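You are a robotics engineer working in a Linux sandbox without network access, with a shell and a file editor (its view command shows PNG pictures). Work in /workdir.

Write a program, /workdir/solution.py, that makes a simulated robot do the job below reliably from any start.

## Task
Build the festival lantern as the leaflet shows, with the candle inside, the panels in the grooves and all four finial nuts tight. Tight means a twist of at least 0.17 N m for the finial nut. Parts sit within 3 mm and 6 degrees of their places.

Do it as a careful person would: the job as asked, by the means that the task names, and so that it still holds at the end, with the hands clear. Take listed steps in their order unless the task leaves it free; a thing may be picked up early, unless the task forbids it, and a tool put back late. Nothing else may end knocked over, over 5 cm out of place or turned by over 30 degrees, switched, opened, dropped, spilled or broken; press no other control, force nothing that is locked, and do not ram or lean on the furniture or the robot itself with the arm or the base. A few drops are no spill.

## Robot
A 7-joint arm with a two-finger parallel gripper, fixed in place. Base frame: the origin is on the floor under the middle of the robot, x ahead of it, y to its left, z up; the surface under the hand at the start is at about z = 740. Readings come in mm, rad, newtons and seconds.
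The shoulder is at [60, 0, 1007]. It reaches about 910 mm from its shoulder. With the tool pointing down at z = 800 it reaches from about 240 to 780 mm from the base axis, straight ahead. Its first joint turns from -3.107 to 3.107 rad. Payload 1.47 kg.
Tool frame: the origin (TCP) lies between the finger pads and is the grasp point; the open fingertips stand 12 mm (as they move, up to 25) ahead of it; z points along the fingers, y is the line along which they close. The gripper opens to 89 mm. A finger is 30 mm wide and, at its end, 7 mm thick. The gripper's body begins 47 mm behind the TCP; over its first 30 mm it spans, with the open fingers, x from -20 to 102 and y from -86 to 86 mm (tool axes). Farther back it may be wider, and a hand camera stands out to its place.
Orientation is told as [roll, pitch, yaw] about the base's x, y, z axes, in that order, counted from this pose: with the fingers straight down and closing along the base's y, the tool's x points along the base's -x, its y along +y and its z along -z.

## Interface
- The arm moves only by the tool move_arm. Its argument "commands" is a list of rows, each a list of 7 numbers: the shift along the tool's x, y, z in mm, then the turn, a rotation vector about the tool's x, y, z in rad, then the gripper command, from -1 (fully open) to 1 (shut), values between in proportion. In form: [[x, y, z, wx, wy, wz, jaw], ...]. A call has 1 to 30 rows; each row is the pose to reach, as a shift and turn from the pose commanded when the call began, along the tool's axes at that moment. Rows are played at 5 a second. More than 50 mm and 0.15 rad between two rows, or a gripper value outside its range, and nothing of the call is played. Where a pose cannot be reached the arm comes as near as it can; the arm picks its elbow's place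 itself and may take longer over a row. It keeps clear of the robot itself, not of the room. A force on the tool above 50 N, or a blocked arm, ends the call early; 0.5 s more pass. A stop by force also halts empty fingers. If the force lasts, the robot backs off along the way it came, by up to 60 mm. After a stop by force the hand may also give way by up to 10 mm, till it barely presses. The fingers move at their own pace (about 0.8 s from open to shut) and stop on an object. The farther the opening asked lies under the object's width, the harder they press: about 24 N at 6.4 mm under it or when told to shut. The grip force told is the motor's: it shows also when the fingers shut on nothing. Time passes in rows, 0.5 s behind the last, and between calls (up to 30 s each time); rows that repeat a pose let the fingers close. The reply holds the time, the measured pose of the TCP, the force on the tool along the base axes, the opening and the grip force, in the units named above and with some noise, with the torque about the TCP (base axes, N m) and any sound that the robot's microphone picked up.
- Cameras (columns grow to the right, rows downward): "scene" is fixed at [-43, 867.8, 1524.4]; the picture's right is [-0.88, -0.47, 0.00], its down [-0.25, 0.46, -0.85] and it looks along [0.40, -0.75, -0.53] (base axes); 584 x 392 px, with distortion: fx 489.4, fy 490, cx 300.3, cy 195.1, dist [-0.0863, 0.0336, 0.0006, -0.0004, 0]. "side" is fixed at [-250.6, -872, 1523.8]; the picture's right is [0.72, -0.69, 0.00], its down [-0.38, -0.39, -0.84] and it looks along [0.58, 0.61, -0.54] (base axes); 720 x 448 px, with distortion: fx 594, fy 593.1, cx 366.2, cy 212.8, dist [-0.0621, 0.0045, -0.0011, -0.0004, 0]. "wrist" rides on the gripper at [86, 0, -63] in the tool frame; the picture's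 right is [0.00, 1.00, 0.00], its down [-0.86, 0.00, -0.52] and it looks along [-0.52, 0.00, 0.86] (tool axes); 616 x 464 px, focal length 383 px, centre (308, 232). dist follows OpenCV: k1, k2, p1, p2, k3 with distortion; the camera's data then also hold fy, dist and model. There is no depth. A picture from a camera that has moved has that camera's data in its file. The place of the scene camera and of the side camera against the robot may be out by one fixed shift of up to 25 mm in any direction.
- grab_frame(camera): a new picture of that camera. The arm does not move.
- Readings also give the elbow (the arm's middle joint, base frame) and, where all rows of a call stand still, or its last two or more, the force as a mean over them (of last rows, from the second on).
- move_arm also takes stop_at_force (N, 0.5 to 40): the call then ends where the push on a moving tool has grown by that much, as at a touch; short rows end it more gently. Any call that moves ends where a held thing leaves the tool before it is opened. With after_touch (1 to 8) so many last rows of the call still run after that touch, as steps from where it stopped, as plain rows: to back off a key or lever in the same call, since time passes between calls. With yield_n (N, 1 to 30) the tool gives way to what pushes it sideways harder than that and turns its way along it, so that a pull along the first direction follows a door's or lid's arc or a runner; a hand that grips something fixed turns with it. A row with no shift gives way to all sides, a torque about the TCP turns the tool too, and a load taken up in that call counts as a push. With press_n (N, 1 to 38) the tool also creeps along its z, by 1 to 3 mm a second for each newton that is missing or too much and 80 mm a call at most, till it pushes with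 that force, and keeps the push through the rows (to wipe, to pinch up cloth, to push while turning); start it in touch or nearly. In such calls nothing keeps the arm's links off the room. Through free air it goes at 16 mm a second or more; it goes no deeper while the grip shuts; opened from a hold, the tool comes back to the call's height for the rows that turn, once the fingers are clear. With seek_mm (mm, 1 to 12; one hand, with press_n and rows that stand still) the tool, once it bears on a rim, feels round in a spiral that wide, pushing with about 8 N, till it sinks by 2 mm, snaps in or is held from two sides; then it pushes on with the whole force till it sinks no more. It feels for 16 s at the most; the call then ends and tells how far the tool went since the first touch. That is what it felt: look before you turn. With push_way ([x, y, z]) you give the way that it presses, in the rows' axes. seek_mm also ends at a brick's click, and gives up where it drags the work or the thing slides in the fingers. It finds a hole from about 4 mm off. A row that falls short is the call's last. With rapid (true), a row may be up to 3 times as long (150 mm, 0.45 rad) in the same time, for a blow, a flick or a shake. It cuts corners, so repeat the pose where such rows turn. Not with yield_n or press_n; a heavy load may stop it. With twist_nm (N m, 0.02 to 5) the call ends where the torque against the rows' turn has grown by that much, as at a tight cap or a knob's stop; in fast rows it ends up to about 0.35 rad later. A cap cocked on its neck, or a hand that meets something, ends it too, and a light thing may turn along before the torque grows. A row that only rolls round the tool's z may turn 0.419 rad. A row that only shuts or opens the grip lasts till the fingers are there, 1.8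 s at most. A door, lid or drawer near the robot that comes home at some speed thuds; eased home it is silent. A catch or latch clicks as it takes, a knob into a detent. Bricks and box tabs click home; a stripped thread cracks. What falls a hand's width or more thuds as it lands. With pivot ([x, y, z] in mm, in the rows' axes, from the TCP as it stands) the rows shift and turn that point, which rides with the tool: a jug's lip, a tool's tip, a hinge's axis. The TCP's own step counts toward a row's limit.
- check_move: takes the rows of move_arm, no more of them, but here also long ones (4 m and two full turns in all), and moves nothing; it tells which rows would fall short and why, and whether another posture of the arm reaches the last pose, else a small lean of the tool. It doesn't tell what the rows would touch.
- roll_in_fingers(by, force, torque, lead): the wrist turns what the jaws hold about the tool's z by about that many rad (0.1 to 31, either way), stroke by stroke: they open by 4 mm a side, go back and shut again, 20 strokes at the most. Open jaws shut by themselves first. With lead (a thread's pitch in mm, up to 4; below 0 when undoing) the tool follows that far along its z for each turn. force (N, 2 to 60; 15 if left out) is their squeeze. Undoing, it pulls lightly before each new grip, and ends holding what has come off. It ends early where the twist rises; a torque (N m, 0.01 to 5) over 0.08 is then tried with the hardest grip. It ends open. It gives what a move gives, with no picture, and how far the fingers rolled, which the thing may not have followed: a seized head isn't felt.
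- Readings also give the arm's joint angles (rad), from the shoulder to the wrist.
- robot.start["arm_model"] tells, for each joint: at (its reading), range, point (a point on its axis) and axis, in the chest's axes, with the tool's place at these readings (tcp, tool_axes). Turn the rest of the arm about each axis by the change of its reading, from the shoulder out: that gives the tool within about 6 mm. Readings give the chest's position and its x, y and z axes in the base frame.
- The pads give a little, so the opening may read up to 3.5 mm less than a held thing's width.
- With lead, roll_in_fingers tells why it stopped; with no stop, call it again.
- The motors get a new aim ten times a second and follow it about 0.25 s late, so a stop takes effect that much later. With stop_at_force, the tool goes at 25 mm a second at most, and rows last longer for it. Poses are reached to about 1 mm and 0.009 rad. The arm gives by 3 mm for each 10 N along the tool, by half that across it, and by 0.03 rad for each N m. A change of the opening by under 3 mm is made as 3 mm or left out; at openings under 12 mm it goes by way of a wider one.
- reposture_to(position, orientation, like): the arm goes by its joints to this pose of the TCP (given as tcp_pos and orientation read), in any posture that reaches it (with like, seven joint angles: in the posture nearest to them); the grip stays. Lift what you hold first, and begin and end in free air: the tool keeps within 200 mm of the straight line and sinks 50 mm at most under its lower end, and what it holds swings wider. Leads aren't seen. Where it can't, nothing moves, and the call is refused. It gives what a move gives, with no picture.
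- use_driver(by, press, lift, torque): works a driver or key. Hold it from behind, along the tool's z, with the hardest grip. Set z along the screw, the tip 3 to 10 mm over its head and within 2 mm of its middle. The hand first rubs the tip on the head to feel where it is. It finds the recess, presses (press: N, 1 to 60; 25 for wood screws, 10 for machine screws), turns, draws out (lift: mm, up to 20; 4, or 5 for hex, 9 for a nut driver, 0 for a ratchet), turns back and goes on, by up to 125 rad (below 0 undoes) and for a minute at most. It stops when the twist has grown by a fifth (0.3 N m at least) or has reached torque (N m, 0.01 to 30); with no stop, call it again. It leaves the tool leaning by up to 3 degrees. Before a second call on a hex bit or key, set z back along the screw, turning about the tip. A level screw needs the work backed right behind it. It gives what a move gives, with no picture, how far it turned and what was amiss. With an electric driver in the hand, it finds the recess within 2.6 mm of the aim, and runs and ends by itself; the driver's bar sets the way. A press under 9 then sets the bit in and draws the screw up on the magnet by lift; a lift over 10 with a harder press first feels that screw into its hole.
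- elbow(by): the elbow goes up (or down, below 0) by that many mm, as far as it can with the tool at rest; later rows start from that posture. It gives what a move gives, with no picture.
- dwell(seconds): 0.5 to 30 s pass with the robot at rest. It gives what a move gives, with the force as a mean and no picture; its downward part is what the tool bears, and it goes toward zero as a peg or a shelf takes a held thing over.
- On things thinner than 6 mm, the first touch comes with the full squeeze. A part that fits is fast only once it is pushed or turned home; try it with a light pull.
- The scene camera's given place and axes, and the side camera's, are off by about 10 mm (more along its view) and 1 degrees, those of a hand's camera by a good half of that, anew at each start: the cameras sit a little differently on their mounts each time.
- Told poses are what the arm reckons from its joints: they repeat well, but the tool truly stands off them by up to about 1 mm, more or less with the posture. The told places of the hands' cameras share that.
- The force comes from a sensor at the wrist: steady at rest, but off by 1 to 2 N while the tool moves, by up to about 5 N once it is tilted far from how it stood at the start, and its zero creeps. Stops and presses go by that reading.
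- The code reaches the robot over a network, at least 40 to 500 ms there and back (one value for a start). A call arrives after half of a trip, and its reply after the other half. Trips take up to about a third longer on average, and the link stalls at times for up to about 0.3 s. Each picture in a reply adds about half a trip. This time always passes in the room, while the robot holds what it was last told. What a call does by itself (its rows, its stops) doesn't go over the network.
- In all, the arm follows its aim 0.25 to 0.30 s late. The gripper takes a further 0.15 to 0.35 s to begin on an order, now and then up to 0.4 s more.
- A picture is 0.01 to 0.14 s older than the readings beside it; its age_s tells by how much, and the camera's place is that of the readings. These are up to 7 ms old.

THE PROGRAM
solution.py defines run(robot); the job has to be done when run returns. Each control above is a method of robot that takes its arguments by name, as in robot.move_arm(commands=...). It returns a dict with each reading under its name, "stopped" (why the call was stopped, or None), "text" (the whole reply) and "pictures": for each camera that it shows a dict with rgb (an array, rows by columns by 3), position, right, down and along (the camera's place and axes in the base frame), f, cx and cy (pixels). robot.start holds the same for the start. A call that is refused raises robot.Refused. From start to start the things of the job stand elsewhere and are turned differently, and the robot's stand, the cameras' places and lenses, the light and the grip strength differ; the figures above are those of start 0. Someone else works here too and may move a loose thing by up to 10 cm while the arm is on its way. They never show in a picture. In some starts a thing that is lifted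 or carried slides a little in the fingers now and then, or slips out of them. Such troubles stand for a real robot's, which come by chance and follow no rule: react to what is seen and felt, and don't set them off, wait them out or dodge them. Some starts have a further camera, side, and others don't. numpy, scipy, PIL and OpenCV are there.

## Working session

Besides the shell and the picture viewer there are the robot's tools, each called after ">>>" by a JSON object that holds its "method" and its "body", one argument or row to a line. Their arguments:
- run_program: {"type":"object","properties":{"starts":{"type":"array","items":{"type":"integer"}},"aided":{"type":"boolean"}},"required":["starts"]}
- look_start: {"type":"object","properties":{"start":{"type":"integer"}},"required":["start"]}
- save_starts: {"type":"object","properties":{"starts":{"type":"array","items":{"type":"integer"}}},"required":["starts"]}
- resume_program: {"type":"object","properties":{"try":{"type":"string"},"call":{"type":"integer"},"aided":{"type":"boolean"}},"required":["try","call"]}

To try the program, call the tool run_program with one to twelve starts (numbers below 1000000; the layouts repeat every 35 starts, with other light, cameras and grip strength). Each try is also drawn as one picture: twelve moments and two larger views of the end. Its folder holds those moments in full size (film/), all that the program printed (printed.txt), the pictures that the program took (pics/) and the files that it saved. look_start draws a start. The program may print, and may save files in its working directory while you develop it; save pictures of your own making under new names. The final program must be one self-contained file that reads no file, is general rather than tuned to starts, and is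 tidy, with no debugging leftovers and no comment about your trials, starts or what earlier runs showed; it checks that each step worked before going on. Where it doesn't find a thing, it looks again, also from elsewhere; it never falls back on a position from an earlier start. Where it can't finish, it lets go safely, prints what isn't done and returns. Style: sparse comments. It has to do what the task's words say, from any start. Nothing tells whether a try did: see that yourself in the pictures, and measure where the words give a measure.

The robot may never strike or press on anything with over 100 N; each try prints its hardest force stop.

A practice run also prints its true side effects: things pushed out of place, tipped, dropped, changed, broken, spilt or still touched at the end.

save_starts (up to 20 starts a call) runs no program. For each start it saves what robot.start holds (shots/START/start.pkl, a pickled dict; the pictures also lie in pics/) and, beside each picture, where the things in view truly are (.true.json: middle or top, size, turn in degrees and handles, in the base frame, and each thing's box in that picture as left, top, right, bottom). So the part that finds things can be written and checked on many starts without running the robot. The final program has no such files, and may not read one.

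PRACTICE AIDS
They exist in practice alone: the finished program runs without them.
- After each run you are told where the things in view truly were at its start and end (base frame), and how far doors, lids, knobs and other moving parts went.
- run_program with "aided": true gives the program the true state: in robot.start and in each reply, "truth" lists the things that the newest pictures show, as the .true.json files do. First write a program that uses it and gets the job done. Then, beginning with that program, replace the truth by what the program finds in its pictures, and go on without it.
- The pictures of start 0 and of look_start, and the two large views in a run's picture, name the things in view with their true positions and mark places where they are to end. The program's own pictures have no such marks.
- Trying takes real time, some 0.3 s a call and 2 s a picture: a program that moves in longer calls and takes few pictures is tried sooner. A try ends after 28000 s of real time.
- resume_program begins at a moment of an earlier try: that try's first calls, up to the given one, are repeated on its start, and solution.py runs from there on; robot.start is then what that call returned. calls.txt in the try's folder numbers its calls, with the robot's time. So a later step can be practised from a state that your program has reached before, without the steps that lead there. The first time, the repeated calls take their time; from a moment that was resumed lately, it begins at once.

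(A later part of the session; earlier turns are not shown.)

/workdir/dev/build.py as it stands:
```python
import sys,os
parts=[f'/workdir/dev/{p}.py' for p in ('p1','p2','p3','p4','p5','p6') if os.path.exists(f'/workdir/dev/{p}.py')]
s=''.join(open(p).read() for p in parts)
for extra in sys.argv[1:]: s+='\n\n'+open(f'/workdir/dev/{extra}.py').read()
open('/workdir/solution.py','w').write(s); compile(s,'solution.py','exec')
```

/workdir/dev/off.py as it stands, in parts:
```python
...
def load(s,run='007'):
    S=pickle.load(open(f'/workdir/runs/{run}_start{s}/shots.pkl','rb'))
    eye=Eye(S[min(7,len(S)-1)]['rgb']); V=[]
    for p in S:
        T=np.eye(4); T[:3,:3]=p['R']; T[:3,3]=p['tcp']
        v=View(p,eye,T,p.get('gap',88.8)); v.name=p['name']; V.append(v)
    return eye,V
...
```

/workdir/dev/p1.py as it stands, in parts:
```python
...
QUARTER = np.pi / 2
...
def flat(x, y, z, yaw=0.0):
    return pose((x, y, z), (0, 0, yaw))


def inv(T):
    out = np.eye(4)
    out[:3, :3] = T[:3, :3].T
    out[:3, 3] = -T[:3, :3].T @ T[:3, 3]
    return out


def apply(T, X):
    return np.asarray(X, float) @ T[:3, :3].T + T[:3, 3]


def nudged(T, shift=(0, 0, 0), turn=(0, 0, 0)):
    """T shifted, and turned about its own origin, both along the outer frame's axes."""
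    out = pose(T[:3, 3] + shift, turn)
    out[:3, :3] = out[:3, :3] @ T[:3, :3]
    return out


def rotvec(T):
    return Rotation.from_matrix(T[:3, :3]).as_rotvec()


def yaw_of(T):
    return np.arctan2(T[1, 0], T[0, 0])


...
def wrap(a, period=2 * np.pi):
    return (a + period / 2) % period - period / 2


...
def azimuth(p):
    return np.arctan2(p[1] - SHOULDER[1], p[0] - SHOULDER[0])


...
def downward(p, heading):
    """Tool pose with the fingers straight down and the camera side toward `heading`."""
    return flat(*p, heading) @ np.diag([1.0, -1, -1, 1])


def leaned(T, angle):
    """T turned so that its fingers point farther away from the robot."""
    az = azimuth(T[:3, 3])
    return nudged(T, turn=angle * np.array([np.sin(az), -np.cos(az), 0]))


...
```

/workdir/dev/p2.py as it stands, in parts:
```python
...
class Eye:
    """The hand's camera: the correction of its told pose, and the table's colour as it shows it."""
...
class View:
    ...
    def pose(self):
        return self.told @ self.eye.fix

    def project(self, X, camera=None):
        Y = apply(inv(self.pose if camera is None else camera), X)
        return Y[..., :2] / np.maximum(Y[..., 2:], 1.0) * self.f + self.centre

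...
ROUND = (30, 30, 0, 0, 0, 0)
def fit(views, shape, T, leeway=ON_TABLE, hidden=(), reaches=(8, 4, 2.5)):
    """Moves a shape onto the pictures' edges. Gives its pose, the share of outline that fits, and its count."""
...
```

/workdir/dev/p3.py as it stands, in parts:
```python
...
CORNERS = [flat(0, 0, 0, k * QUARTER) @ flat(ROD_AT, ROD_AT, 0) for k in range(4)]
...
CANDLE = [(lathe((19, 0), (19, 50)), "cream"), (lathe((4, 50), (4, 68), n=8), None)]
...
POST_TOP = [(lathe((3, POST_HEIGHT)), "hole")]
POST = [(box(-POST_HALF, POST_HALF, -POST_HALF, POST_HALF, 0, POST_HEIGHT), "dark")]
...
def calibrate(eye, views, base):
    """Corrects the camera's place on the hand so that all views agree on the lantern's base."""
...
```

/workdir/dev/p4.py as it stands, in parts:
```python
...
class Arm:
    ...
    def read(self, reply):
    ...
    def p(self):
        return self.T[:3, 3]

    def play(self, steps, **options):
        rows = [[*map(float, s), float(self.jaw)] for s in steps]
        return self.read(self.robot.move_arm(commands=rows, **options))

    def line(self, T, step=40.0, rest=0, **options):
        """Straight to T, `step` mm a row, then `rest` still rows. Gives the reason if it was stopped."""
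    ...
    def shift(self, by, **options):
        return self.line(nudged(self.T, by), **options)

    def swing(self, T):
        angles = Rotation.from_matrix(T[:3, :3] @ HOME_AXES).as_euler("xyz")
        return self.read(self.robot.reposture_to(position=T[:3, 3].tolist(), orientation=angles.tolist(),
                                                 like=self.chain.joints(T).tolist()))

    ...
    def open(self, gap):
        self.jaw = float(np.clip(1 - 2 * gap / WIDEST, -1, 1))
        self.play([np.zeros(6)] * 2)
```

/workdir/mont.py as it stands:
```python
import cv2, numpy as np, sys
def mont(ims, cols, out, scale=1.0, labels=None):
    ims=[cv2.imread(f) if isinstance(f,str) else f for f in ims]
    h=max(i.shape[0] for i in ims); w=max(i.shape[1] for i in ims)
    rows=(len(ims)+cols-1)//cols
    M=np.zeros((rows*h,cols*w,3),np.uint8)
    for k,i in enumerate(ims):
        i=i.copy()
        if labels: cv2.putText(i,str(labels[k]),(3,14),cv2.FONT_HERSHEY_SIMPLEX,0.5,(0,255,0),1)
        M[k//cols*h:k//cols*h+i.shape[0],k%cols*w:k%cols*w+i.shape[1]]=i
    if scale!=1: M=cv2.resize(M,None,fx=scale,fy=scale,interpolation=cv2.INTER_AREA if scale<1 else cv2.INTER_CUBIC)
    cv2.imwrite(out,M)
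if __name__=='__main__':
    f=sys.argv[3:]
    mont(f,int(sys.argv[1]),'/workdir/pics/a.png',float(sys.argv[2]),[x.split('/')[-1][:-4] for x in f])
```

```bash
cd /workdir && cat > dev/xc.py <<'EOF'
import pickle, os
np.set_printoptions(precision=2,suppress=True,linewidth=170)
class X:
    def __init__(s,robot,start=0):
        s.robot=robot
        s0=pickle.load(open(f'/workdir/shots/{start}/start.pkl','rb'))
        s.fresh='wrist' in robot.start.get('pictures',{}) and robot.start['time_s']<0.5
        for k in ('arm_model','chest position'): robot.start.setdefault(k,s0[k])
        s.A=Arm(robot); s.eye=Eye(s0['pictures']['wrist']['rgb']); s.SH=[]; s.start=start
    def tr(s,n):
        import json
        return [flat(*x['centre'][:2],x['foot_top_z'][0],np.radians(x['yaw'])) for x in json.load(open(f'/workdir/shots/{s.start}/pics/000_scene.true.json'))['things'] if x['name']==n]
    def look(s,name):
        A=s.A; r=s.robot.grab_frame(camera='wrist'); pic=r['pictures']['wrist']; v=View(pic,s.eye,A.T.copy(),A.gap); s.truth=r.get('truth')
        s.SH.append(dict(pic,tcp=A.p.copy(),R=A.T[:3,:3].copy(),name=name,gap=A.gap)); pickle.dump(s.SH,open('shots.pkl','wb')); return v
    def go(s,T):
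        A=s.A
        if A.p[2]<1010: A.shift((0,0,1015-A.p[2]))
        U=T.copy(); U[2,3]=max(1015,T[2,3]); A.swing(U); A.line(T,rest=2)
    def st(s,t):
        A=s.A; print('   ',t,A.p,A.force,np.array(A.reply['wrist_torque']),A.gap,A.reply['finger_force'],(A.reply['stopped'] or '')[:40],A.reply.get('sound',''))
EOF
cat > dev/x2.py <<'EOF'
def run(robot):
    x=X(robot); A,eye,look,go,st,tr=x.A,x.eye,x.look,x.go,x.st,x.tr
    B=tr('lantern base')[0]; V=[]
    for dh in (-2.4,-0.8,0.8,2.4):
        go(downward(B[:3,3]+[0,0,215],azimuth(B[:3,3])+dh)); V.append(look('base'))
    for da in (-0.35,0.35):
        a=azimuth(B[:3,3])+da; T=leaned(downward([60+520*np.cos(a),520*np.sin(a),1180],a),0.54); go(T); V.append(look('survey'))
    B,share=calibrate(eye,V,B); print(B[:3,3],np.degrees(yaw_of(B)),share,eye.fix[:3,3])
    pickle.dump((eye.fix,B),open('/workdir/dev/state0.pkl','wb'))
    yb=yaw_of(B); h=azimuth(B[:3,3]); hb=h+wrap(yb-h,QUARTER)
    C=tr('electric candle')[0]; A.open(60); go(downward(C[:3,3]+[0,0,130],0)); v=look('candle'); C,q,n=fit([v],CANDLE,C,ROUND); print('candle',C[:3,3],q,n)
    A.line(downward(C[:3,3]+[0,0,50],0),step=15); A.open(32); st('grip')
    go(downward(B[:3,3]+[0,0,215],hb)); look('candle_held'); st('hover')
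    A.line(downward(B[:3,3]+[0,0,90],hb),step=25,rest=1); A.line(downward(B[:3,3]+[0,0,55],hb),step=2,stop_at_force=4); st('down')
    A.open(52); A.shift((0,0,140),rest=2); look('candle_in')
    for k,P in enumerate(tr('grooved post')):
        A.shift((0,0,50)); A.open(38)
        tg=B@CORNERS[k]@flat(0,0,0,np.pi)
        j=min(range(4),key=lambda j:max(abs(wrap(yaw_of(P)+j*QUARTER-azimuth(P[:3,3]))),abs(wrap(yaw_of(tg)+j*QUARTER-h))))
        G=downward([0,0,100],j*QUARTER)
        go(nudged(P@G,(0,0,70))); v=look('post'); P,q,n=fit([v],POST_TOP,P,ROUND); print('post',P[:3,3],q,n)
        A.line(P@G,step=15,rest=1); look('post_pre'); A.open(10); look('post_grip'); A.shift((0,0,30),step=6)
        T=nudged(tg@G,(0,0,141+8)); go(T); look('post_held')
        s=A.line(nudged(T,(0,0,-30)),step=2,stop_at_force=4); st('enter')
        A.line(downward([*A.p[:2],740+100+32],yaw_of(T)),step=5,stop_at_force=8)
        A.shift((0,0,-22),step=2,stop_at_force=6); st('seat')
        A.open(34); A.shift((0,0,70),step=15,rest=1); look('post_in')
    for dh in (-1.6,0,1.6):
        go(downward(B[:3,3]+[0,0,215],hb+dh)); look('posts_in')
    print('POSTS DONE',A.reply['time_s'])
    for k,P in enumerate(tr('lantern panel')):
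        A.open(24)
        tg=B@flat(0,0,0,k*QUARTER)@flat(0,48,22)
        hp=azimuth(P[:3,3])+wrap(yaw_of(P)-azimuth(P[:3,3]),np.pi); ht=h+wrap(yaw_of(tg)-h,np.pi)
        go(downward(P[:3,3]+[0,0,94+90],hp+(QUARTER if wrap(hp-azimuth(P[:3,3]))<0 else -QUARTER))); look('panel_across')
        go(downward(P[:3,3]+[0,0,94+60],hp)); look('panel_along')
        A.line(downward(P[:3,3]+[0,0,94],hp),step=15,rest=1); look('panel_pre'); A.open(0); st('grip'); look('panel_grip'); A.shift((0,0,30),step=6); st('lift')
        off=[(0,0),(0,0),(1.5,0),(0,1.5)][k]
        T=downward(tg[:3,3]+[0,0,100+94+8],ht)@pose((*off,0)); go(T); look('panel_held'); st('hover')
        s=A.line(nudged(T,(0,0,-30)),step=2,stop_at_force=4); st('enter')
        if s:
            look('panel_stuck')
            for o in [(0,0),(1,0),(-1,0),(0,1),(0,-1),(1,1),(-1,1),(1,-1),(-1,-1)]:
                T=downward(tg[:3,3]+[0,0,100+94+4],ht)@pose((*o,0)); A.line(T,rest=1)
                s=A.line(nudged(T,(0,0,-24)),step=2,stop_at_force=4); st(f'try{o}')
                if not s: break
            else: return
        A.line(downward([*A.p[:2],762+94+10],ht),step=5,stop_at_force=8); st('slide')
        A.shift((0,0,-22),step=2,stop_at_force=6); st('seat')
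        A.open(16); A.shift((0,0,70),step=15,rest=1); look('panel_in')
    for dh in (-1.6,0,1.6):
        go(downward(B[:3,3]+[0,0,215],hb+dh)); look('panels_in')
    print('PANELS DONE',A.reply['time_s'])
EOF
python3 dev/build.py xc x2
```

```text
(no output)
```

>>> {"method": "run_program", "body": {
  "starts": [0],
  "aided": true
}}

```text
start 0: the program ran to its end; ended at 434 s after 242 calls; force stops 0; side effects: none; picture: runs/009_start0/film.png
truly, at the start (base frame, mm): lantern base middle [532.0, -158.0, 810.0], turned -65.0 degrees; electric candle middle [382.0, -17.0, 774.0], turned -77.0 degrees; lantern roof middle [608.0, 44.0, 767.0], turned 6.0 degrees; grooved post middle [402.0, 249.0, 802.0], turned -53.0 degrees; grooved post middle [444.0, 193.0, 802.0], turned 37.0 degrees; grooved post middle [346.0, 207.0, 802.0], turned 127.0 degrees; grooved post middle [388.0, 151.0, 802.0], turned -143.0 degrees; lantern panel middle [416.0, -360.0, 799.0], turned -92.0 degrees; lantern panel middle [466.0, -362.0, 799.0], turned -92.0 degrees; lantern panel middle [516.0, -363.0, 799.0], turned -92.0 degrees; lantern panel middle [566.0, -365.0, 799.0], turned -92.0 degrees; finial nut middle [381.0, -240.0, 752.0], turned -67.0 degrees; finial nut middle [302.0, -323.0, 752.0], turned 16.0 degrees; finial nut middle [323.0, -380.0, 752.0], turned 130.0 degrees; finial nut middle [334.0, -259.0, 752.0], turned 106.0 degrees; panel holder middle [492.0, -363.0, 753.0], turned -92.0 degrees
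truly, at the end (base frame, mm): lantern base middle [532.0, -158.0, 810.0], turned -65.0 degrees; electric candle middle [532.0, -158.0, 796.0], turned -59.0 degrees; lantern roof middle [608.0, 44.0, 767.0], turned 6.0 degrees; grooved post middle [596.0, -181.0, 812.0], turned 114.0 degrees; grooved post middle [555.0, -95.0, 812.0], turned -154.0 degrees; grooved post middle [468.0, -135.0, 812.0], turned -65.0 degrees; grooved post middle [529.0, -220.0, 777.0], turned 31.0 degrees; lantern panel middle [576.0, -138.0, 814.0], turned -65.0 degrees; lantern panel middle [512.0, -115.0, 814.0], turned 25.0 degrees; lantern panel middle [494.0, -180.0, 814.0], turned -65.0 degrees; lantern panel middle [552.0, -202.0, 834.0], turned 26.0 degrees; finial nut middle [381.0, -240.0, 752.0], turned -67.0 degrees; finial nut middle [302.0, -323.0, 752.0], turned 16.0 degrees; finial nut middle [323.0, -380.0, 752.0], turned 130.0 degrees; finial nut middle [334.0, -259.0, 752.0], turned 106.0 degrees; panel holder middle [492.0, -363.0, 753.0], turned -92.0 degrees
r [ 508.5 -222.1  981.7] [0.  0.  0.3] [0.01 0.02 0.  ] 20.0 23.8 stopped in row 7: the force on the tool  
    seat [ 509.3 -222.4  981.7] [ 0.4 -0.1  0.2] [ 0.01  0.07 -0.01] 20.0 23.9 stopped in row 4: the force on the tool  
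POSTS DONE 234.7
    grip [ 416.5 -360.2  846.1] [ 0.3  -0.01 -0.16] [-0.01  0.02  0.01] 2.8 21.1  
    lift [ 416.4 -360.6  876.2] [ 0.6  0.2 -0.5] [-0.02  0.09 -0.01] 2.8 21.1  
    hover [ 575.4 -136.4  964.2] [ 0.62 -0.01 -0.48] [-0.01  0.02  0.  ] 2.8 20.6  
    enter [ 575.1 -137.8  933. ] [ 0.3  0.1 -0.4] [-0.01  0.05  0.  ] 2.8 21.3  
    slide [ 574.8 -138.2  866.4] [ 0.2  0.  -0.2] [0.01 0.01 0.  ] 2.8 20.9  
    seat [ 576.  -138.6  860.9] [0.2 0.2 0.4] [0.01 0.05 0.  ] 2.8 20.6 stopped in row 7: the force on the tool  
    grip [ 466.2 -362.1  845.9] [ 0.72 -0.11  0.07] [ 0.03 -0.03  0.03] 2.8 21.4  
    lift [ 466.2 -362.4  875.7] [ 0.   0.  -0.3] [ 0.   -0.01 -0.01] 2.8 21.4  
    hover [ 511.5 -114.8  963.5] [ 0.85 -0.18 -0.47] [ 0.03  0.09 -0.01] 2.8 21.0  
    enter [ 511.9 -115.4  934.6] [ 0.2  0.4 -0.2] [-0.01  0.05 -0.01] 2.8 21.1  
    slide [ 511.6 -115.3  865.4] [ 0.4 -0.3 -0.3] [0.05 0.06 0.  ] 2.8 20.8  
    seat [ 512.  -115.3  861.1] [-0.4  0.3  0.6] [0.04 0.04 0.02] 2.8 20.9 stopped in row 6: the force on the tool  
    grip [ 516.3 -362.4  846.8] [ 0.71 -0.29 -0.4 ] [0.04 0.11 0.  ] 2.8 20.9  
    lift [ 516.4 -362.6  876.1] [ 0.5  0.2 -0.5] [-0.02  0.08 -0.01] 2.8 20.9  
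    hover [ 488.6 -180.7  963.6] [ 0.54 -0.01 -0.64] [-0.02  0.07  0.  ] 2.8 21.0  
    enter [ 489.6 -180.6  934.4] [ 0.2  0.  -0.2] [0.   0.04 0.  ] 2.8 20.9  
    slide [ 489.9 -180.6  865.6] [ 0.1 -0.4 -0.2] [0.05 0.02 0.  ] 2.8 21.4  
    seat [ 490.7 -180.4  861.5] [ 0.6 -0.1  0.7] [0.03 0.1  0.  ] 2.8 21.3 stopped in row 6: the force on the tool  
    grip [ 566.1 -365.   846.2] [ 0.56 -0.07 -0.02] [0.02 0.04 0.02] 2.8 20.8  
    lift [ 565.8 -364.9  876.2] [ 0.4 -0.4 -0.6] [ 0.05  0.06 -0.01] 2.8 20.8  
    hover [ 553.1 -203.3  964.6] [ 0.62 -0.29 -0.29] [0.04 0.06 0.  ] 2.8 20.7  
    enter [ 553.  -202.9  956.1] [ 0.2 -0.2  0.5] [0.02 0.03 0.  ] 2.8 21.2 stopped in row 7: the force on the tool  
    try(0, 0) [ 551.8 -201.9  935.3] [ 0.5 -0.2 -0.2] [0.04 0.07 0.01] 2.8 21.7  
    slide [ 551.6 -201.6  881.2] [0.9 0.3 0.4] [-0.03  0.12  0.  ] 2.8 21.1 stopped in row 14: the force on the tool 
    seat [ 552.5 -201.9  881.1] [0.5 0.4 0.5] [-0.03  0.12  0.  ] 2.8 20.8 stopped in row 4: the force on the tool  
PANELS DONE 433.0
```

```bash
cd /workdir && cat runs/009_start0/printed.txt | head -30; python3 - <<'EOF'
exec(open('dev/off.py').read())
eye,V=load(0,'009')
print([(i,v.name) for i,v in enumerate(V)])
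ims=[v.rgb[:,:,::-1] for v in V if v.name.startswith('post')]
mont(ims[:20],5,'pics/a.png',0.6,[v.name for v in V if v.name.startswith('post')][:20])
EOF
```

```text
[ 531.86 -158.29  740.  ] -64.81649844458204 0.9502852485737572 [2.03 1.44 4.98]
candle [383.93 -17.61 740.  ] 0.6576576576576577 73
    grip [384.8 -18.  790.1] [-0.19 -0.17  0.32] [ 0.02 -0.03  0.01] 37.5 18.6  
    hover [ 532.2 -158.9  954.6] [ 0.1  -0.21 -0.4 ] [0.03 0.01 0.01] 37.5 17.8  
    down [ 531.8 -158.3  820.1] [0.3 0.  0.2] [0.01 0.04 0.  ] 37.5 18.5 stopped in row 7: the force on the tool  
post [402.21 248.53 752.  ] 1.0 14
    enter [ 595.9 -181.6  958.9] [0.1 0.  0. ] [0.01 0.04 0.01] 20.0 24.0  
    seat [ 596.3 -181.5  862. ] [ 0.2 -0.1  0.2] [ 0.01  0.03 -0.01] 20.0 24.1 stopped in row 9: the force on the tool  
post [444.05 192.66 752.  ] 1.0 14
    enter [555.2 -94.5 959.3] [ 0.1 -0.3 -0.1] [0.02 0.05 0.  ] 20.0 24.0  
    seat [555.  -94.2 861.8] [-0.1  0.   0.7] [ 0.   -0.01  0.  ] 20.0 23.8 stopped in row 9: the force on the tool  
post [346.15 206.38 752.  ] 1.0 14
    enter [ 468.4 -134.7  959.1] [ 0.1  0.1 -0.3] [-0.01  0.01 -0.01] 20.0 23.8  
    seat [ 468.1 -135.2  864.5] [-0.4  0.2  0.4] [-0.06  0.09 -0.01] 20.0 23.9 stopped in row 7: the force on the tool  
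post [387.68 150.33 752.  ] 1.0 14
    enter [ 508.5 -222.1  981.7] [0.  0.  0.3] [0.01 0.02 0.  ] 20.0 23.8 stopped in row 7: the force on the tool  
    seat [ 509.3 -222.4  981.7] [ 0.4 -0.1  0.2] [ 0.01  0.07 -0.01] 20.0 23.9 stopped in row 4: the force on the tool  
POSTS DONE 234.7
    grip [ 416.5 -360.2  846.1] [ 0.3  -0.01 -0.16] [-0.01  0.02  0.01] 2.8 21.1  
    lift [ 416.4 -360.6  876.2] [ 0.6  0.2 -0.5] [-0.02  0.09 -0.01] 2.8 21.1  
    hover [ 575.4 -136.4  964.2] [ 0.62 -0.01 -0.48] [-0.01  0.02  0.  ] 2.8 20.6  
    enter [ 575.1 -137.8  933. ] [ 0.3  0.1 -0.4] [-0.01  0.05  0.  ] 2.8 21.3  
    slide [ 574.8 -138.2  866.4] [ 0.2  0.  -0.2] [0.01 0.01 0.  ] 2.8 20.9  
    seat [ 576.  -138.6  860.9] [0.2 0.2 0.4] [0.01 0.05 0.  ] 2.8 20.6 stopped in row 7: the force on the tool  
    grip [ 466.2 -362.1  845.9] [ 0.72 -0.11  0.07] [ 0.03 -0.03  0.03] 2.8 21.4  
    lift [ 466.2 -362.4  875.7] [ 0.   0.  -0.3] [ 0.   -0.01 -0.01] 2.8 21.4  
    hover [ 511.5 -114.8  963.5] [ 0.85 -0.18 -0.47] [ 0.03  0.09 -0.01] 2.8 21.0  
    enter [ 511.9 -115.4  934.6] [ 0.2  0.4 -0.2] [-0.01  0.05 -0.01] 2.8 21.1  
    slide [ 511.6 -115.3  865.4] [ 0.4 -0.3 -0.3] [0.05 0.06 0.  ] 2.8 20.8  
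    seat [ 512.  -115.3  861.1] [-0.4  0.3  0.6] [0.04 0.04 0.02] 2.8 20.9 stopped in row 6: the force on the tool  
[(0, 'base'), (1, 'base'), (2, 'base'), (3, 'base'), (4, 'survey'), (5, 'survey'), (6, 'candle'), (7, 'candle_held'), (8, 'candle_in'), (9, 'post'), (10, 'post_pre'), (11, 'post_grip'), (12, 'post_held'), (13, 'post_in'), (14, 'post'), (15, 'post_pre'), (16, 'post_grip'), (17, 'post_held'), (18, 'post_in'), (19, 'post'), (20, 'post_pre'), (21, 'post_grip'), (22, 'post_held'), (23, 'post_in'), (24, 'post'), (25, 'post_pre'), (26, 'post_grip'), (27, 'post_held'), (28, 'post_in'), (29, 'posts_in'), (30, 'posts_in'), (31, 'posts_in'), (32, 'panel_across'), (33, 'panel_along'), (34, 'panel_pre'), (35, 'panel_grip'), (36, 'panel_held'), (37, 'panel_in'), (38, 'panel_across'), (39, 'panel_along'), (40, 'panel_pre'), (41, 'panel_grip'), (42, 'panel_held'), (43, 'panel_in'), (44, 'panel_across'), (45, 'panel_along'), (46, 'panel_pre'), (47, 'panel_grip'), (48, 'panel_held'), (49, 'panel_in'), (50, 'panel_across'), (51, 'panel_along'), (52, 'panel_pre'), (53, 'panel_grip'), (54, 'panel_held'), (55, 'panel_stuck'), (56, 'panel_in'), (57, 'panels_in'), (58, 'panels_in'), (59, 'panels_in')]
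```

View /workdir/pics/a.png

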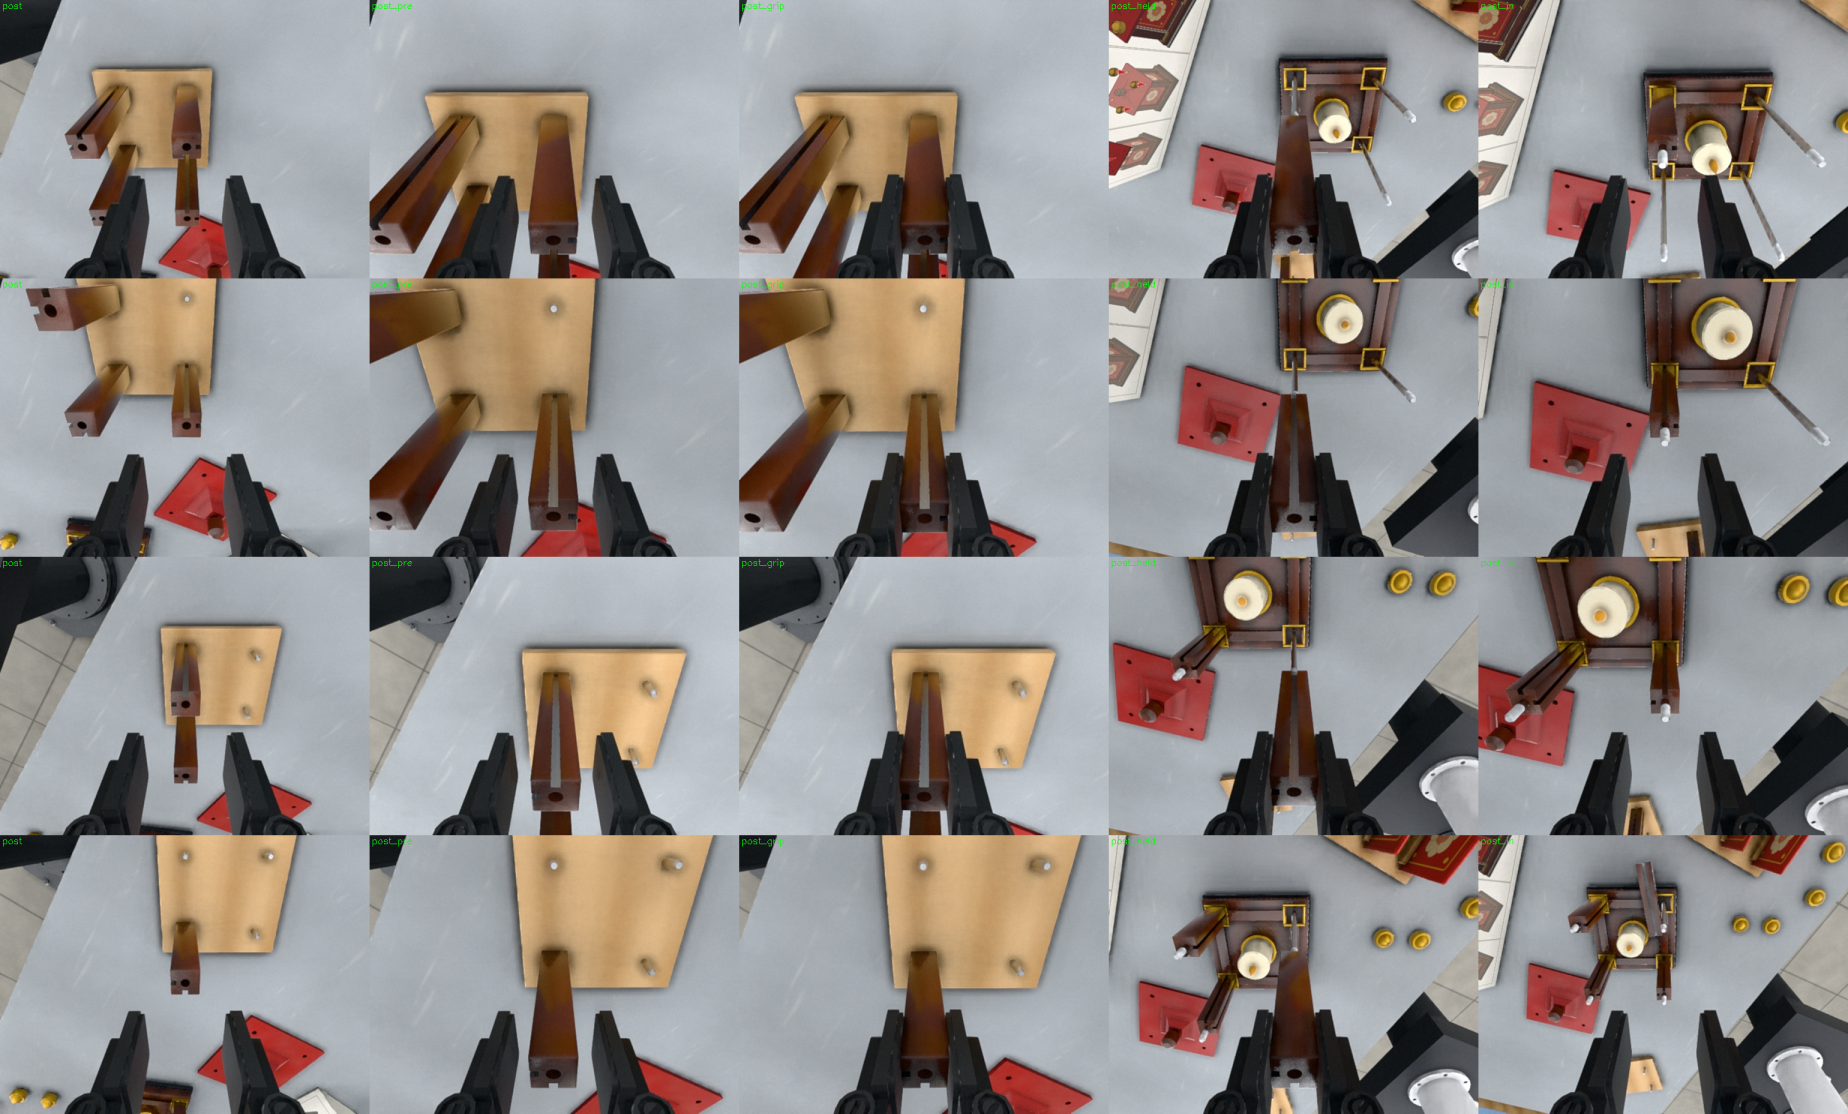

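```bash
cd /workdir && python3 - <<'EOF'
exec(open('dev/off.py').read())
eye,V=load(0,'009')
eye.fix,B=pickle.load(open('dev/state0.pkl','rb'))
ims=[];L=[]
for i in (11,12,16,17,21,22,26,27):
    v=V[i]; im=cv2.resize(v.rgb[:,:,::-1],None,fx=2,fy=2,interpolation=cv2.INTER_CUBIC)
    im=np.clip(255*(im/255.)**0.7,0,255).astype(np.uint8)
    T=v.tool@inv(downward([0,0,100],0))
    for u in v.project(apply(T,POST[0][0])): cv2.circle(im,tuple(((u+.5)*2).astype(int)),2,(0,255,0),-1)
    for C in CORNERS:
        u=v.project(apply(B@C,[0,0,141])); cv2.circle(im,tuple(((u+.5)*2).astype(int)),2,(0,0,255),-1)
    ims.append(im[200:,500:730]);L.append(v.name)
    print(i,v.tool[:3,3],np.degrees(rotvec(v.tool@inv(downward([0,0,0],yaw_of(v.tool))))))
mont(ims,8,'pics/a.png',1,L)
EOF
```

```text
11 [402.3 249.1 852.2] [-0.02 -0.16  0.  ]
12 [ 595.2 -181.   988.8] [ 0.52  0.12 -0.  ]
16 [444.5 192.7 851.7] [0.07 0.19 0.  ]
17 [555.  -94.5 988.8] [ 0.  0. -0.]
21 [345.5 206.5 852. ] [-0.14  0.18 -0.  ]
22 [ 467.4 -134.5  988.5] [0.29 0.33 0.  ]
26 [388.4 151.  852.7] [ 0.39  0.15 -0.  ]
27 [ 508.5 -222.2  989.1] [0.21 0.35 0.  ]
```

View /workdir/pics/a.png

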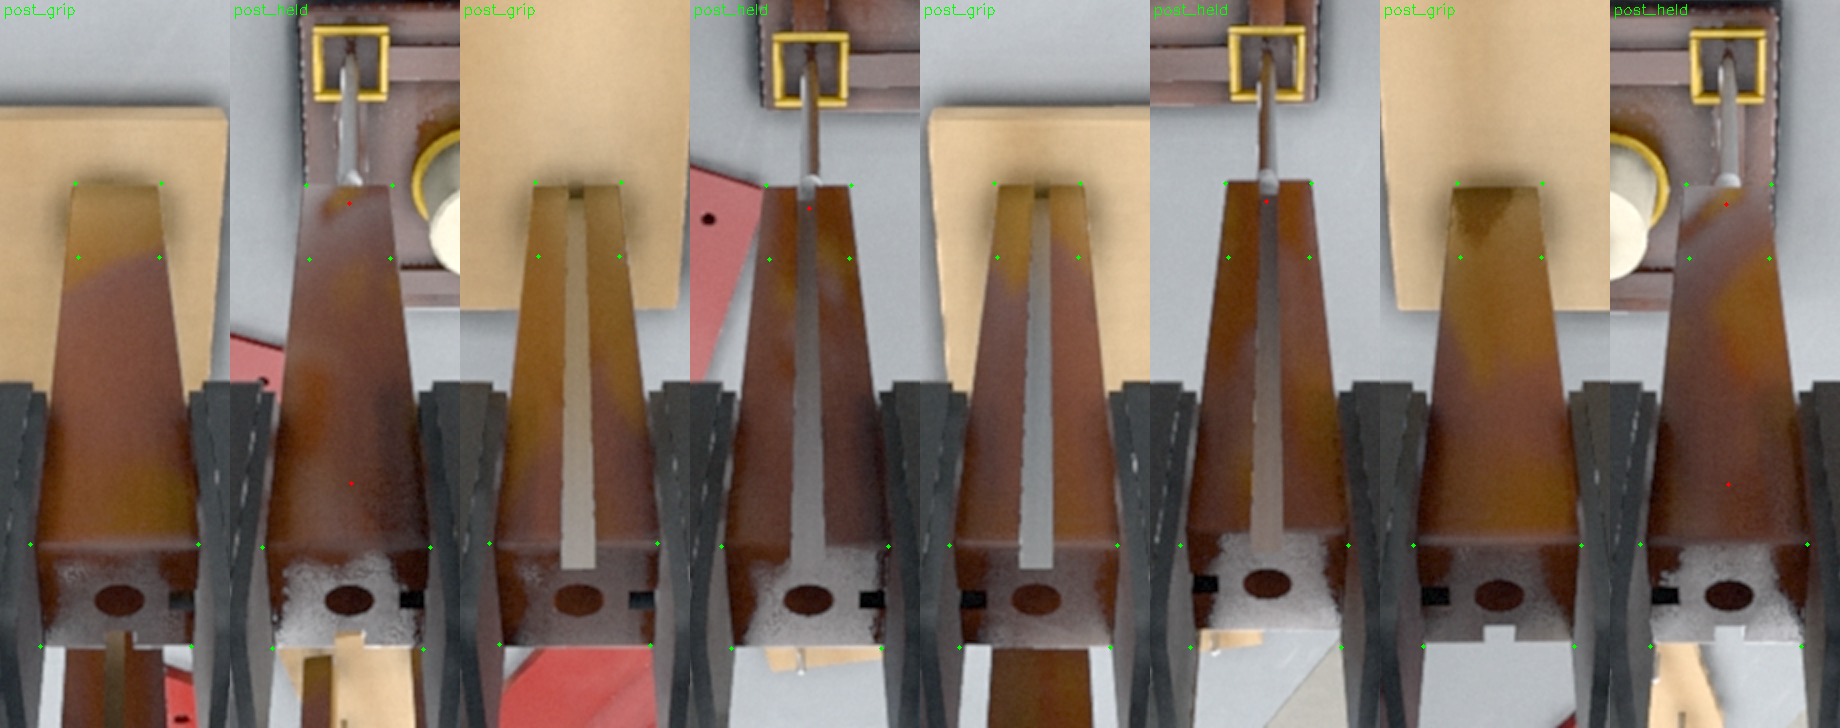

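```bash
cd /workdir && cat > dev/x3.py <<'EOF'
def run(robot):
    x=X(robot); A=x.A
    aim=[None]
    def err(t):
        D=inv(aim[0])@A.T; print(f'{t:12s}',D[:3,3],np.degrees(rotvec(D)),'tip',apply(D,[0,0,100])-[0,0,100],A.reply['time_s'])
    def mv(T,step=40,rest=0,t='',**o):
        D=inv(aim[0])@T; m=np.r_[D[:3,3],rotvec(D)]; n=int(max(np.linalg.norm(m[:3])/step,np.linalg.norm(m[3:])/0.12))+1
        A.play([m*min(k/n,1) for k in range(1,n+rest+1)],**o); aim[0]=T; err(t)
    for P,h in (([508,-222,1015],0.5),([650,100,1015],-1.5)):
        T=downward(P,h); A.swing(T); aim[0]=T; err('swing')
        for i in range(3): mv(aim[0],rest=1,t='rest')
        robot.dwell(seconds=2); A.read(robot.dwell(seconds=2)); err('dwell')
        mv(nudged(T,(0,0,-26)),t='down fast')
        for i in range(2): mv(aim[0],rest=1,t='rest')
        for i in range(6): mv(nudged(aim[0],(0,0,-4)),step=2,t='down slow',stop_at_force=4)
        for i in range(4): mv(nudged(aim[0],(0.3,0,0)),t='x+.3')
        for i in range(4): mv(nudged(aim[0],(0,0.3,0)),t='y+.3')
        for i in range(3):
            mv(nudged(aim[0],(0,0,4)),t='up'); mv(nudged(aim[0],(0,0,-4)),step=1,t='down',stop_at_force=4)
    print(A.reply.keys())
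EOF
python3 dev/build.py xc x3
```

```text
(no output)
```

>>> {"method": "run_program", "body": {
  "starts": [0],
  "aided": true
}}

```text
start 0: the program ran to its end; ended at 91 s after 58 calls; force stops 0; side effects: none; picture: runs/010_start0/film.png
truly, at the start (base frame, mm): lantern base middle [532.0, -158.0, 810.0], turned -65.0 degrees; electric candle middle [382.0, -17.0, 774.0], turned -77.0 degrees; lantern roof middle [608.0, 44.0, 767.0], turned 6.0 degrees; grooved post middle [402.0, 249.0, 802.0], turned -53.0 degrees; grooved post middle [444.0, 193.0, 802.0], turned 37.0 degrees; grooved post middle [346.0, 207.0, 802.0], turned 127.0 degrees; grooved post middle [388.0, 151.0, 802.0], turned -143.0 degrees; lantern panel middle [416.0, -360.0, 799.0], turned -92.0 degrees; lantern panel middle [466.0, -362.0, 799.0], turned -92.0 degrees; lantern panel middle [516.0, -363.0, 799.0], turned -92.0 degrees; lantern panel middle [566.0, -365.0, 799.0], turned -92.0 degrees; finial nut middle [381.0, -240.0, 752.0], turned -67.0 degrees; finial nut middle [302.0, -323.0, 752.0], turned 16.0 degrees; finial nut middle [323.0, -380.0, 752.0], turned 130.0 degrees; finial nut middle [334.0, -259.0, 752.0], turned 106.0 degrees; panel holder middle [492.0, -363.0, 753.0], turned -92.0 degrees
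truly, at the end (base frame, mm): lantern base middle [532.0, -158.0, 810.0], turned -65.0 degrees; electric candle middle [382.0, -17.0, 774.0], turned -77.0 degrees; lantern roof middle [608.0, 44.0, 767.0], turned 6.0 degrees; grooved post middle [402.0, 249.0, 802.0], turned -53.0 degrees; grooved post middle [444.0, 193.0, 802.0], turned 37.0 degrees; grooved post middle [346.0, 207.0, 802.0], turned 127.0 degrees; grooved post middle [388.0, 151.0, 802.0], turned -143.0 degrees; lantern panel middle [416.0, -360.0, 799.0], turned -92.0 degrees; lantern panel middle [466.0, -362.0, 799.0], turned -92.0 degrees; lantern panel middle [516.0, -363.0, 799.0], turned -92.0 degrees; lantern panel middle [566.0, -365.0, 799.0], turned -92.0 degrees; finial nut middle [381.0, -240.0, 752.0], turned -67.0 degrees; finial nut middle [302.0, -323.0, 752.0], turned 16.0 degrees; finial nut middle [323.0, -380.0, 752.0], turned 130.0 degrees; finial nut middle [334.0, -259.0, 752.0], turned 106.0 degrees; leaflet middle [818.0, -157.0, 873.0], turned -94.0 degrees
04  0.  ] [ 0.    0.23 -0.08] tip [-0.2  -0.04 -0.  ] 49.8
rest         [-0.3  -0.02 -0.1 ] [ 0.    0.11 -0.08] tip [-0.1  -0.02 -0.1 ] 51.1
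rest         [-0.3  -0.02 -0.1 ] [ 0.    0.11 -0.08] tip [-0.1  -0.02 -0.1 ] 52.5
rest         [-0.3  -0.02 -0.1 ] [ 0.    0.11 -0.08] tip [-0.1  -0.02 -0.1 ] 53.8
dwell        [-0.3  -0.02 -0.1 ] [ 0.    0.11 -0.08] tip [-0.1  -0.02 -0.1 ] 59.6
down fast    [-0.21  0.19  0.1 ] [-0.11  0.23 -0.08] tip [0.19 0.38 0.1 ] 60.9
rest         [-0.2  -0.01 -0.3 ] [ 0.    0.11 -0.08] tip [ 0.   -0.01 -0.3 ] 62.2
rest         [-0.2  -0.01 -0.3 ] [ 0.    0.11 -0.08] tip [ 0.   -0.01 -0.3 ] 63.5
down slow    [-0.03  0.4   0.3 ] [ 0.    0.11 -0.08] tip [0.17 0.4  0.3 ] 65.1
down slow    [-0.29 -0.22  0.4 ] [ 0.    0.11 -0.08] tip [-0.09 -0.22  0.4 ] 66.6
down slow    [-0.32  0.28  0.4 ] [-0.11  0.23 -0.08] tip [0.08 0.48 0.4 ] 68.1
down slow    [-0.32  0.28  0.5 ] [ 0.    0.11 -0.08] tip [-0.12  0.28  0.5 ] 69.6
down slow    [-0.38 -0.33 -0.5 ] [ 0.    0.11 -0.08] tip [-0.18 -0.33 -0.5 ] 71.2
down slow    [-0.3  -0.02  0.  ] [-0.11  0.11 -0.08] tip [-0.1   0.18 -0.  ] 72.7
x+.3         [-0.31  0.18 -0.3 ] [ 0.    0.11 -0.08] tip [-0.11  0.18 -0.3 ] 73.8
x+.3         [-0.33  0.48 -0.2 ] [ 0.    0.11 -0.08] tip [-0.13  0.48 -0.2 ] 75.0
x+.3         [ 0.14 -0.49 -0.6 ] [ 0.    0.11 -0.08] tip [ 0.34 -0.49 -0.6 ] 76.1
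x+.3         [ 0.01 -0.1  -0.5 ] [ 0.    0.11 -0.08] tip [ 0.21 -0.1  -0.5 ] 77.2
y+.3         [ 0.31 -0.08 -0.5 ] [ 0.    0.11 -0.08] tip [ 0.51 -0.08 -0.5 ] 78.3
y+.3         [-0.43  0.37 -0.4 ] [ 0.    0.11 -0.08] tip [-0.23  0.37 -0.4 ] 79.5
y+.3         [-0.02  0.3  -0.5 ] [ 0.    0.11 -0.08] tip [ 0.18  0.3  -0.5 ] 80.6
y+.3         [ 0.28  0.32 -0.4 ] [ 0.    0.11 -0.08] tip [ 0.48  0.32 -0.4 ] 81.7
up           [ 0.01 -0.2   0.5 ] [ 0.    0.11 -0.08] tip [ 0.21 -0.2   0.5 ] 82.9
down         [0.1  0.01 0.2 ] [ 0.    0.11 -0.08] tip [0.3  0.01 0.2 ] 84.8
up           [0.09 0.21 0.  ] [ 0.    0.11 -0.08] tip [ 0.29  0.21 -0.  ] 86.0
down         [ 0.23 -0.38 -0.5 ] [ 0.    0.11 -0.08] tip [ 0.43 -0.39 -0.5 ] 88.0
up           [0.09 0.11 0.2 ] [ 0.    0.11 -0.08] tip [0.29 0.11 0.2 ] 89.1
down         [-0.28 -0.32  0.  ] [ 0.    0.11 -0.08] tip [-0.08 -0.32 -0.  ] 91.0
dict_keys(['stopped', 'text', 'time_s', 'tcp_pos', 'orientation', 'wrist_force', 'wrist_torque', 'finger_gap', 'finger_force', 'joint angles', 'elbow', "joints allow a turn about the tool's z of", 'chest position', 'chest axes', 'truth', 'pictures'])
```

```bash
cd /workdir && cat runs/010_start0/printed.txt
```

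```text
swing        [ 0.57  0.2  -0.4 ] [0.11 0.11 0.14] tip [ 0.77  0.   -0.4 ] 4.9
rest         [ 0.44  0.24 -0.4 ] [0.11 0.11 0.25] tip [ 0.64  0.04 -0.4 ] 6.3
rest         [ 0.44  0.24 -0.4 ] [0.11 0.11 0.25] tip [ 0.64  0.04 -0.4 ] 7.6
rest         [ 0.44  0.24 -0.4 ] [0.11 0.11 0.25] tip [ 0.64  0.04 -0.4 ] 8.9
dwell        [ 0.44  0.24 -0.4 ] [0.11 0.11 0.25] tip [ 0.64  0.04 -0.4 ] 14.6
down fast    [ 0.14 -0.04 -0.4 ] [0.11 0.11 0.25] tip [ 0.34 -0.24 -0.4 ] 15.8
rest         [-0.14  0.04 -0.2 ] [0.11 0.11 0.25] tip [ 0.07 -0.16 -0.2 ] 17.1
rest         [-0.09 -0.05 -0.2 ] [0.11 0.11 0.25] tip [ 0.11 -0.25 -0.2 ] 18.4
down slow    [-0.22 -0.23  0.4 ] [0.11 0.   0.25] tip [-0.21 -0.43  0.4 ] 19.9
down slow    [0.17 0.32 0.4 ] [0.11 0.   0.25] tip [0.17 0.12 0.4 ] 21.5
down slow    [-0.14  0.26  0.4 ] [0.11 0.   0.25] tip [-0.14  0.06  0.4 ] 23.0
down slow    [-0.14  0.04  0.3 ] [0.11 0.   0.25] tip [-0.13 -0.16  0.3 ] 24.5
down slow    [0.08 0.27 0.3 ] [0.11 0.11 0.25] tip [0.28 0.07 0.3 ] 26.1
down slow    [-0.04 -0.14  0.2 ] [0.11 0.   0.25] tip [-0.04 -0.34  0.2 ] 27.6
x+.3         [-0.26 -0.14 -0.1 ] [0.11 0.11 0.25] tip [-0.06 -0.34 -0.1 ] 28.8
x+.3         [ 0.73 -0.29  0.  ] [0.11 0.11 0.25] tip [ 0.93 -0.49 -0.  ] 29.9
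x+.3         [ 0.33 -0.39  0.1 ] [0.11 0.11 0.25] tip [ 0.53 -0.59  0.1 ] 31.0
x+.3         [ 0.06 -0.53  0.1 ] [0.11 0.11 0.25] tip [ 0.27 -0.73  0.1 ] 32.1
y+.3         [-0.08 -0.27  0.1 ] [0.11 0.11 0.25] tip [ 0.12 -0.47  0.1 ] 33.3
y+.3         [-0.22 -0.01  0.1 ] [0.11 0.11 0.25] tip [-0.02 -0.21  0.1 ] 34.4
y+.3         [ 0.65 -0.56  0.2 ] [0.11 0.11 0.25] tip [ 0.85 -0.76  0.2 ] 35.5
y+.3         [ 0.32 -0.17  0.1 ] [0.11 0.11 0.25] tip [ 0.52 -0.37  0.1 ] 36.6
up           [ 0.28 -0.3   0.2 ] [-0.    0.11  0.25] tip [ 0.48 -0.3   0.2 ] 37.8
down         [ 0.1 -0.4  0.3] [0.11 0.   0.25] tip [ 0.1 -0.6  0.3] 39.7
up           [ 0.38 -0.48  0.  ] [-0.    0.11  0.25] tip [ 0.58 -0.48 -0.  ] 40.8
down         [ 0.38 -0.48 -0.5 ] [0.11 0.   0.25] tip [ 0.38 -0.68 -0.5 ] 42.8
up           [ 0.32 -0.17  0.3 ] [-0.    0.11  0.25] tip [ 0.52 -0.17  0.3 ] 43.9
down         [-0.26 -0.37 -0.2 ] [0.11 0.   0.25] tip [-0.25 -0.57 -0.2 ] 45.8
swing        [-0.6  -0.04  0.  ] [ 0.    0.23 -0.08] tip [-0.2  -0.04 -0.  ] 49.8
rest         [-0.3  -0.02 -0.1 ] [ 0.    0.11 -0.08] tip [-0.1  -0.02 -0.1 ] 51.1
rest         [-0.3  -0.02 -0.1 ] [ 0.    0.11 -0.08] tip [-0.1  -0.02 -0.1 ] 52.5
rest         [-0.3  -0.02 -0.1 ] [ 0.    0.11 -0.08] tip [-0.1  -0.02 -0.1 ] 53.8
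dwell        [-0.3  -0.02 -0.1 ] [ 0.    0.11 -0.08] tip [-0.1  -0.02 -0.1 ] 59.6
down fast    [-0.21  0.19  0.1 ] [-0.11  0.23 -0.08] tip [0.19 0.38 0.1 ] 60.9
rest         [-0.2  -0.01 -0.3 ] [ 0.    0.11 -0.08] tip [ 0.   -0.01 -0.3 ] 62.2
rest         [-0.2  -0.01 -0.3 ] [ 0.    0.11 -0.08] tip [ 0.   -0.01 -0.3 ] 63.5
down slow    [-0.03  0.4   0.3 ] [ 0.    0.11 -0.08] tip [0.17 0.4  0.3 ] 65.1
down slow    [-0.29 -0.22  0.4 ] [ 0.    0.11 -0.08] tip [-0.09 -0.22  0.4 ] 66.6
down slow    [-0.32  0.28  0.4 ] [-0.11  0.23 -0.08] tip [0.08 0.48 0.4 ] 68.1
down slow    [-0.32  0.28  0.5 ] [ 0.    0.11 -0.08] tip [-0.12  0.28  0.5 ] 69.6
down slow    [-0.38 -0.33 -0.5 ] [ 0.    0.11 -0.08] tip [-0.18 -0.33 -0.5 ] 71.2
down slow    [-0.3  -0.02  0.  ] [-0.11  0.11 -0.08] tip [-0.1   0.18 -0.  ] 72.7
x+.3         [-0.31  0.18 -0.3 ] [ 0.    0.11 -0.08] tip [-0.11  0.18 -0.3 ] 73.8
x+.3         [-0.33  0.48 -0.2 ] [ 0.    0.11 -0.08] tip [-0.13  0.48 -0.2 ] 75.0
x+.3         [ 0.14 -0.49 -0.6 ] [ 0.    0.11 -0.08] tip [ 0.34 -0.49 -0.6 ] 76.1
x+.3         [ 0.01 -0.1  -0.5 ] [ 0.    0.11 -0.08] tip [ 0.21 -0.1  -0.5 ] 77.2
y+.3         [ 0.31 -0.08 -0.5 ] [ 0.    0.11 -0.08] tip [ 0.51 -0.08 -0.5 ] 78.3
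y+.3         [-0.43  0.37 -0.4 ] [ 0.    0.11 -0.08] tip [-0.23  0.37 -0.4 ] 79.5
y+.3         [-0.02  0.3  -0.5 ] [ 0.    0.11 -0.08] tip [ 0.18  0.3  -0.5 ] 80.6
y+.3         [ 0.28  0.32 -0.4 ] [ 0.    0.11 -0.08] tip [ 0.48  0.32 -0.4 ] 81.7
up           [ 0.01 -0.2   0.5 ] [ 0.    0.11 -0.08] tip [ 0.21 -0.2   0.5 ] 82.9
down         [0.1  0.01 0.2 ] [ 0.    0.11 -0.08] tip [0.3  0.01 0.2 ] 84.8
up           [0.09 0.21 0.  ] [ 0.    0.11 -0.08] tip [ 0.29  0.21 -0.  ] 86.0
down         [ 0.23 -0.38 -0.5 ] [ 0.    0.11 -0.08] tip [ 0.43 -0.39 -0.5 ] 88.0
up           [0.09 0.11 0.2 ] [ 0.    0.11 -0.08] tip [0.29 0.11 0.2 ] 89.1
down         [-0.28 -0.32  0.  ] [ 0.    0.11 -0.08] tip [-0.08 -0.32 -0.  ] 91.0
dict_keys(['stopped', 'text', 'time_s', 'tcp_pos', 'orientation', 'wrist_force', 'wrist_torque', 'finger_gap', 'finger_force', 'joint angles', 'elbow', "joints allow a turn about the tool's z of", 'chest position', 'chest axes', 'truth', 'pictures'])
```

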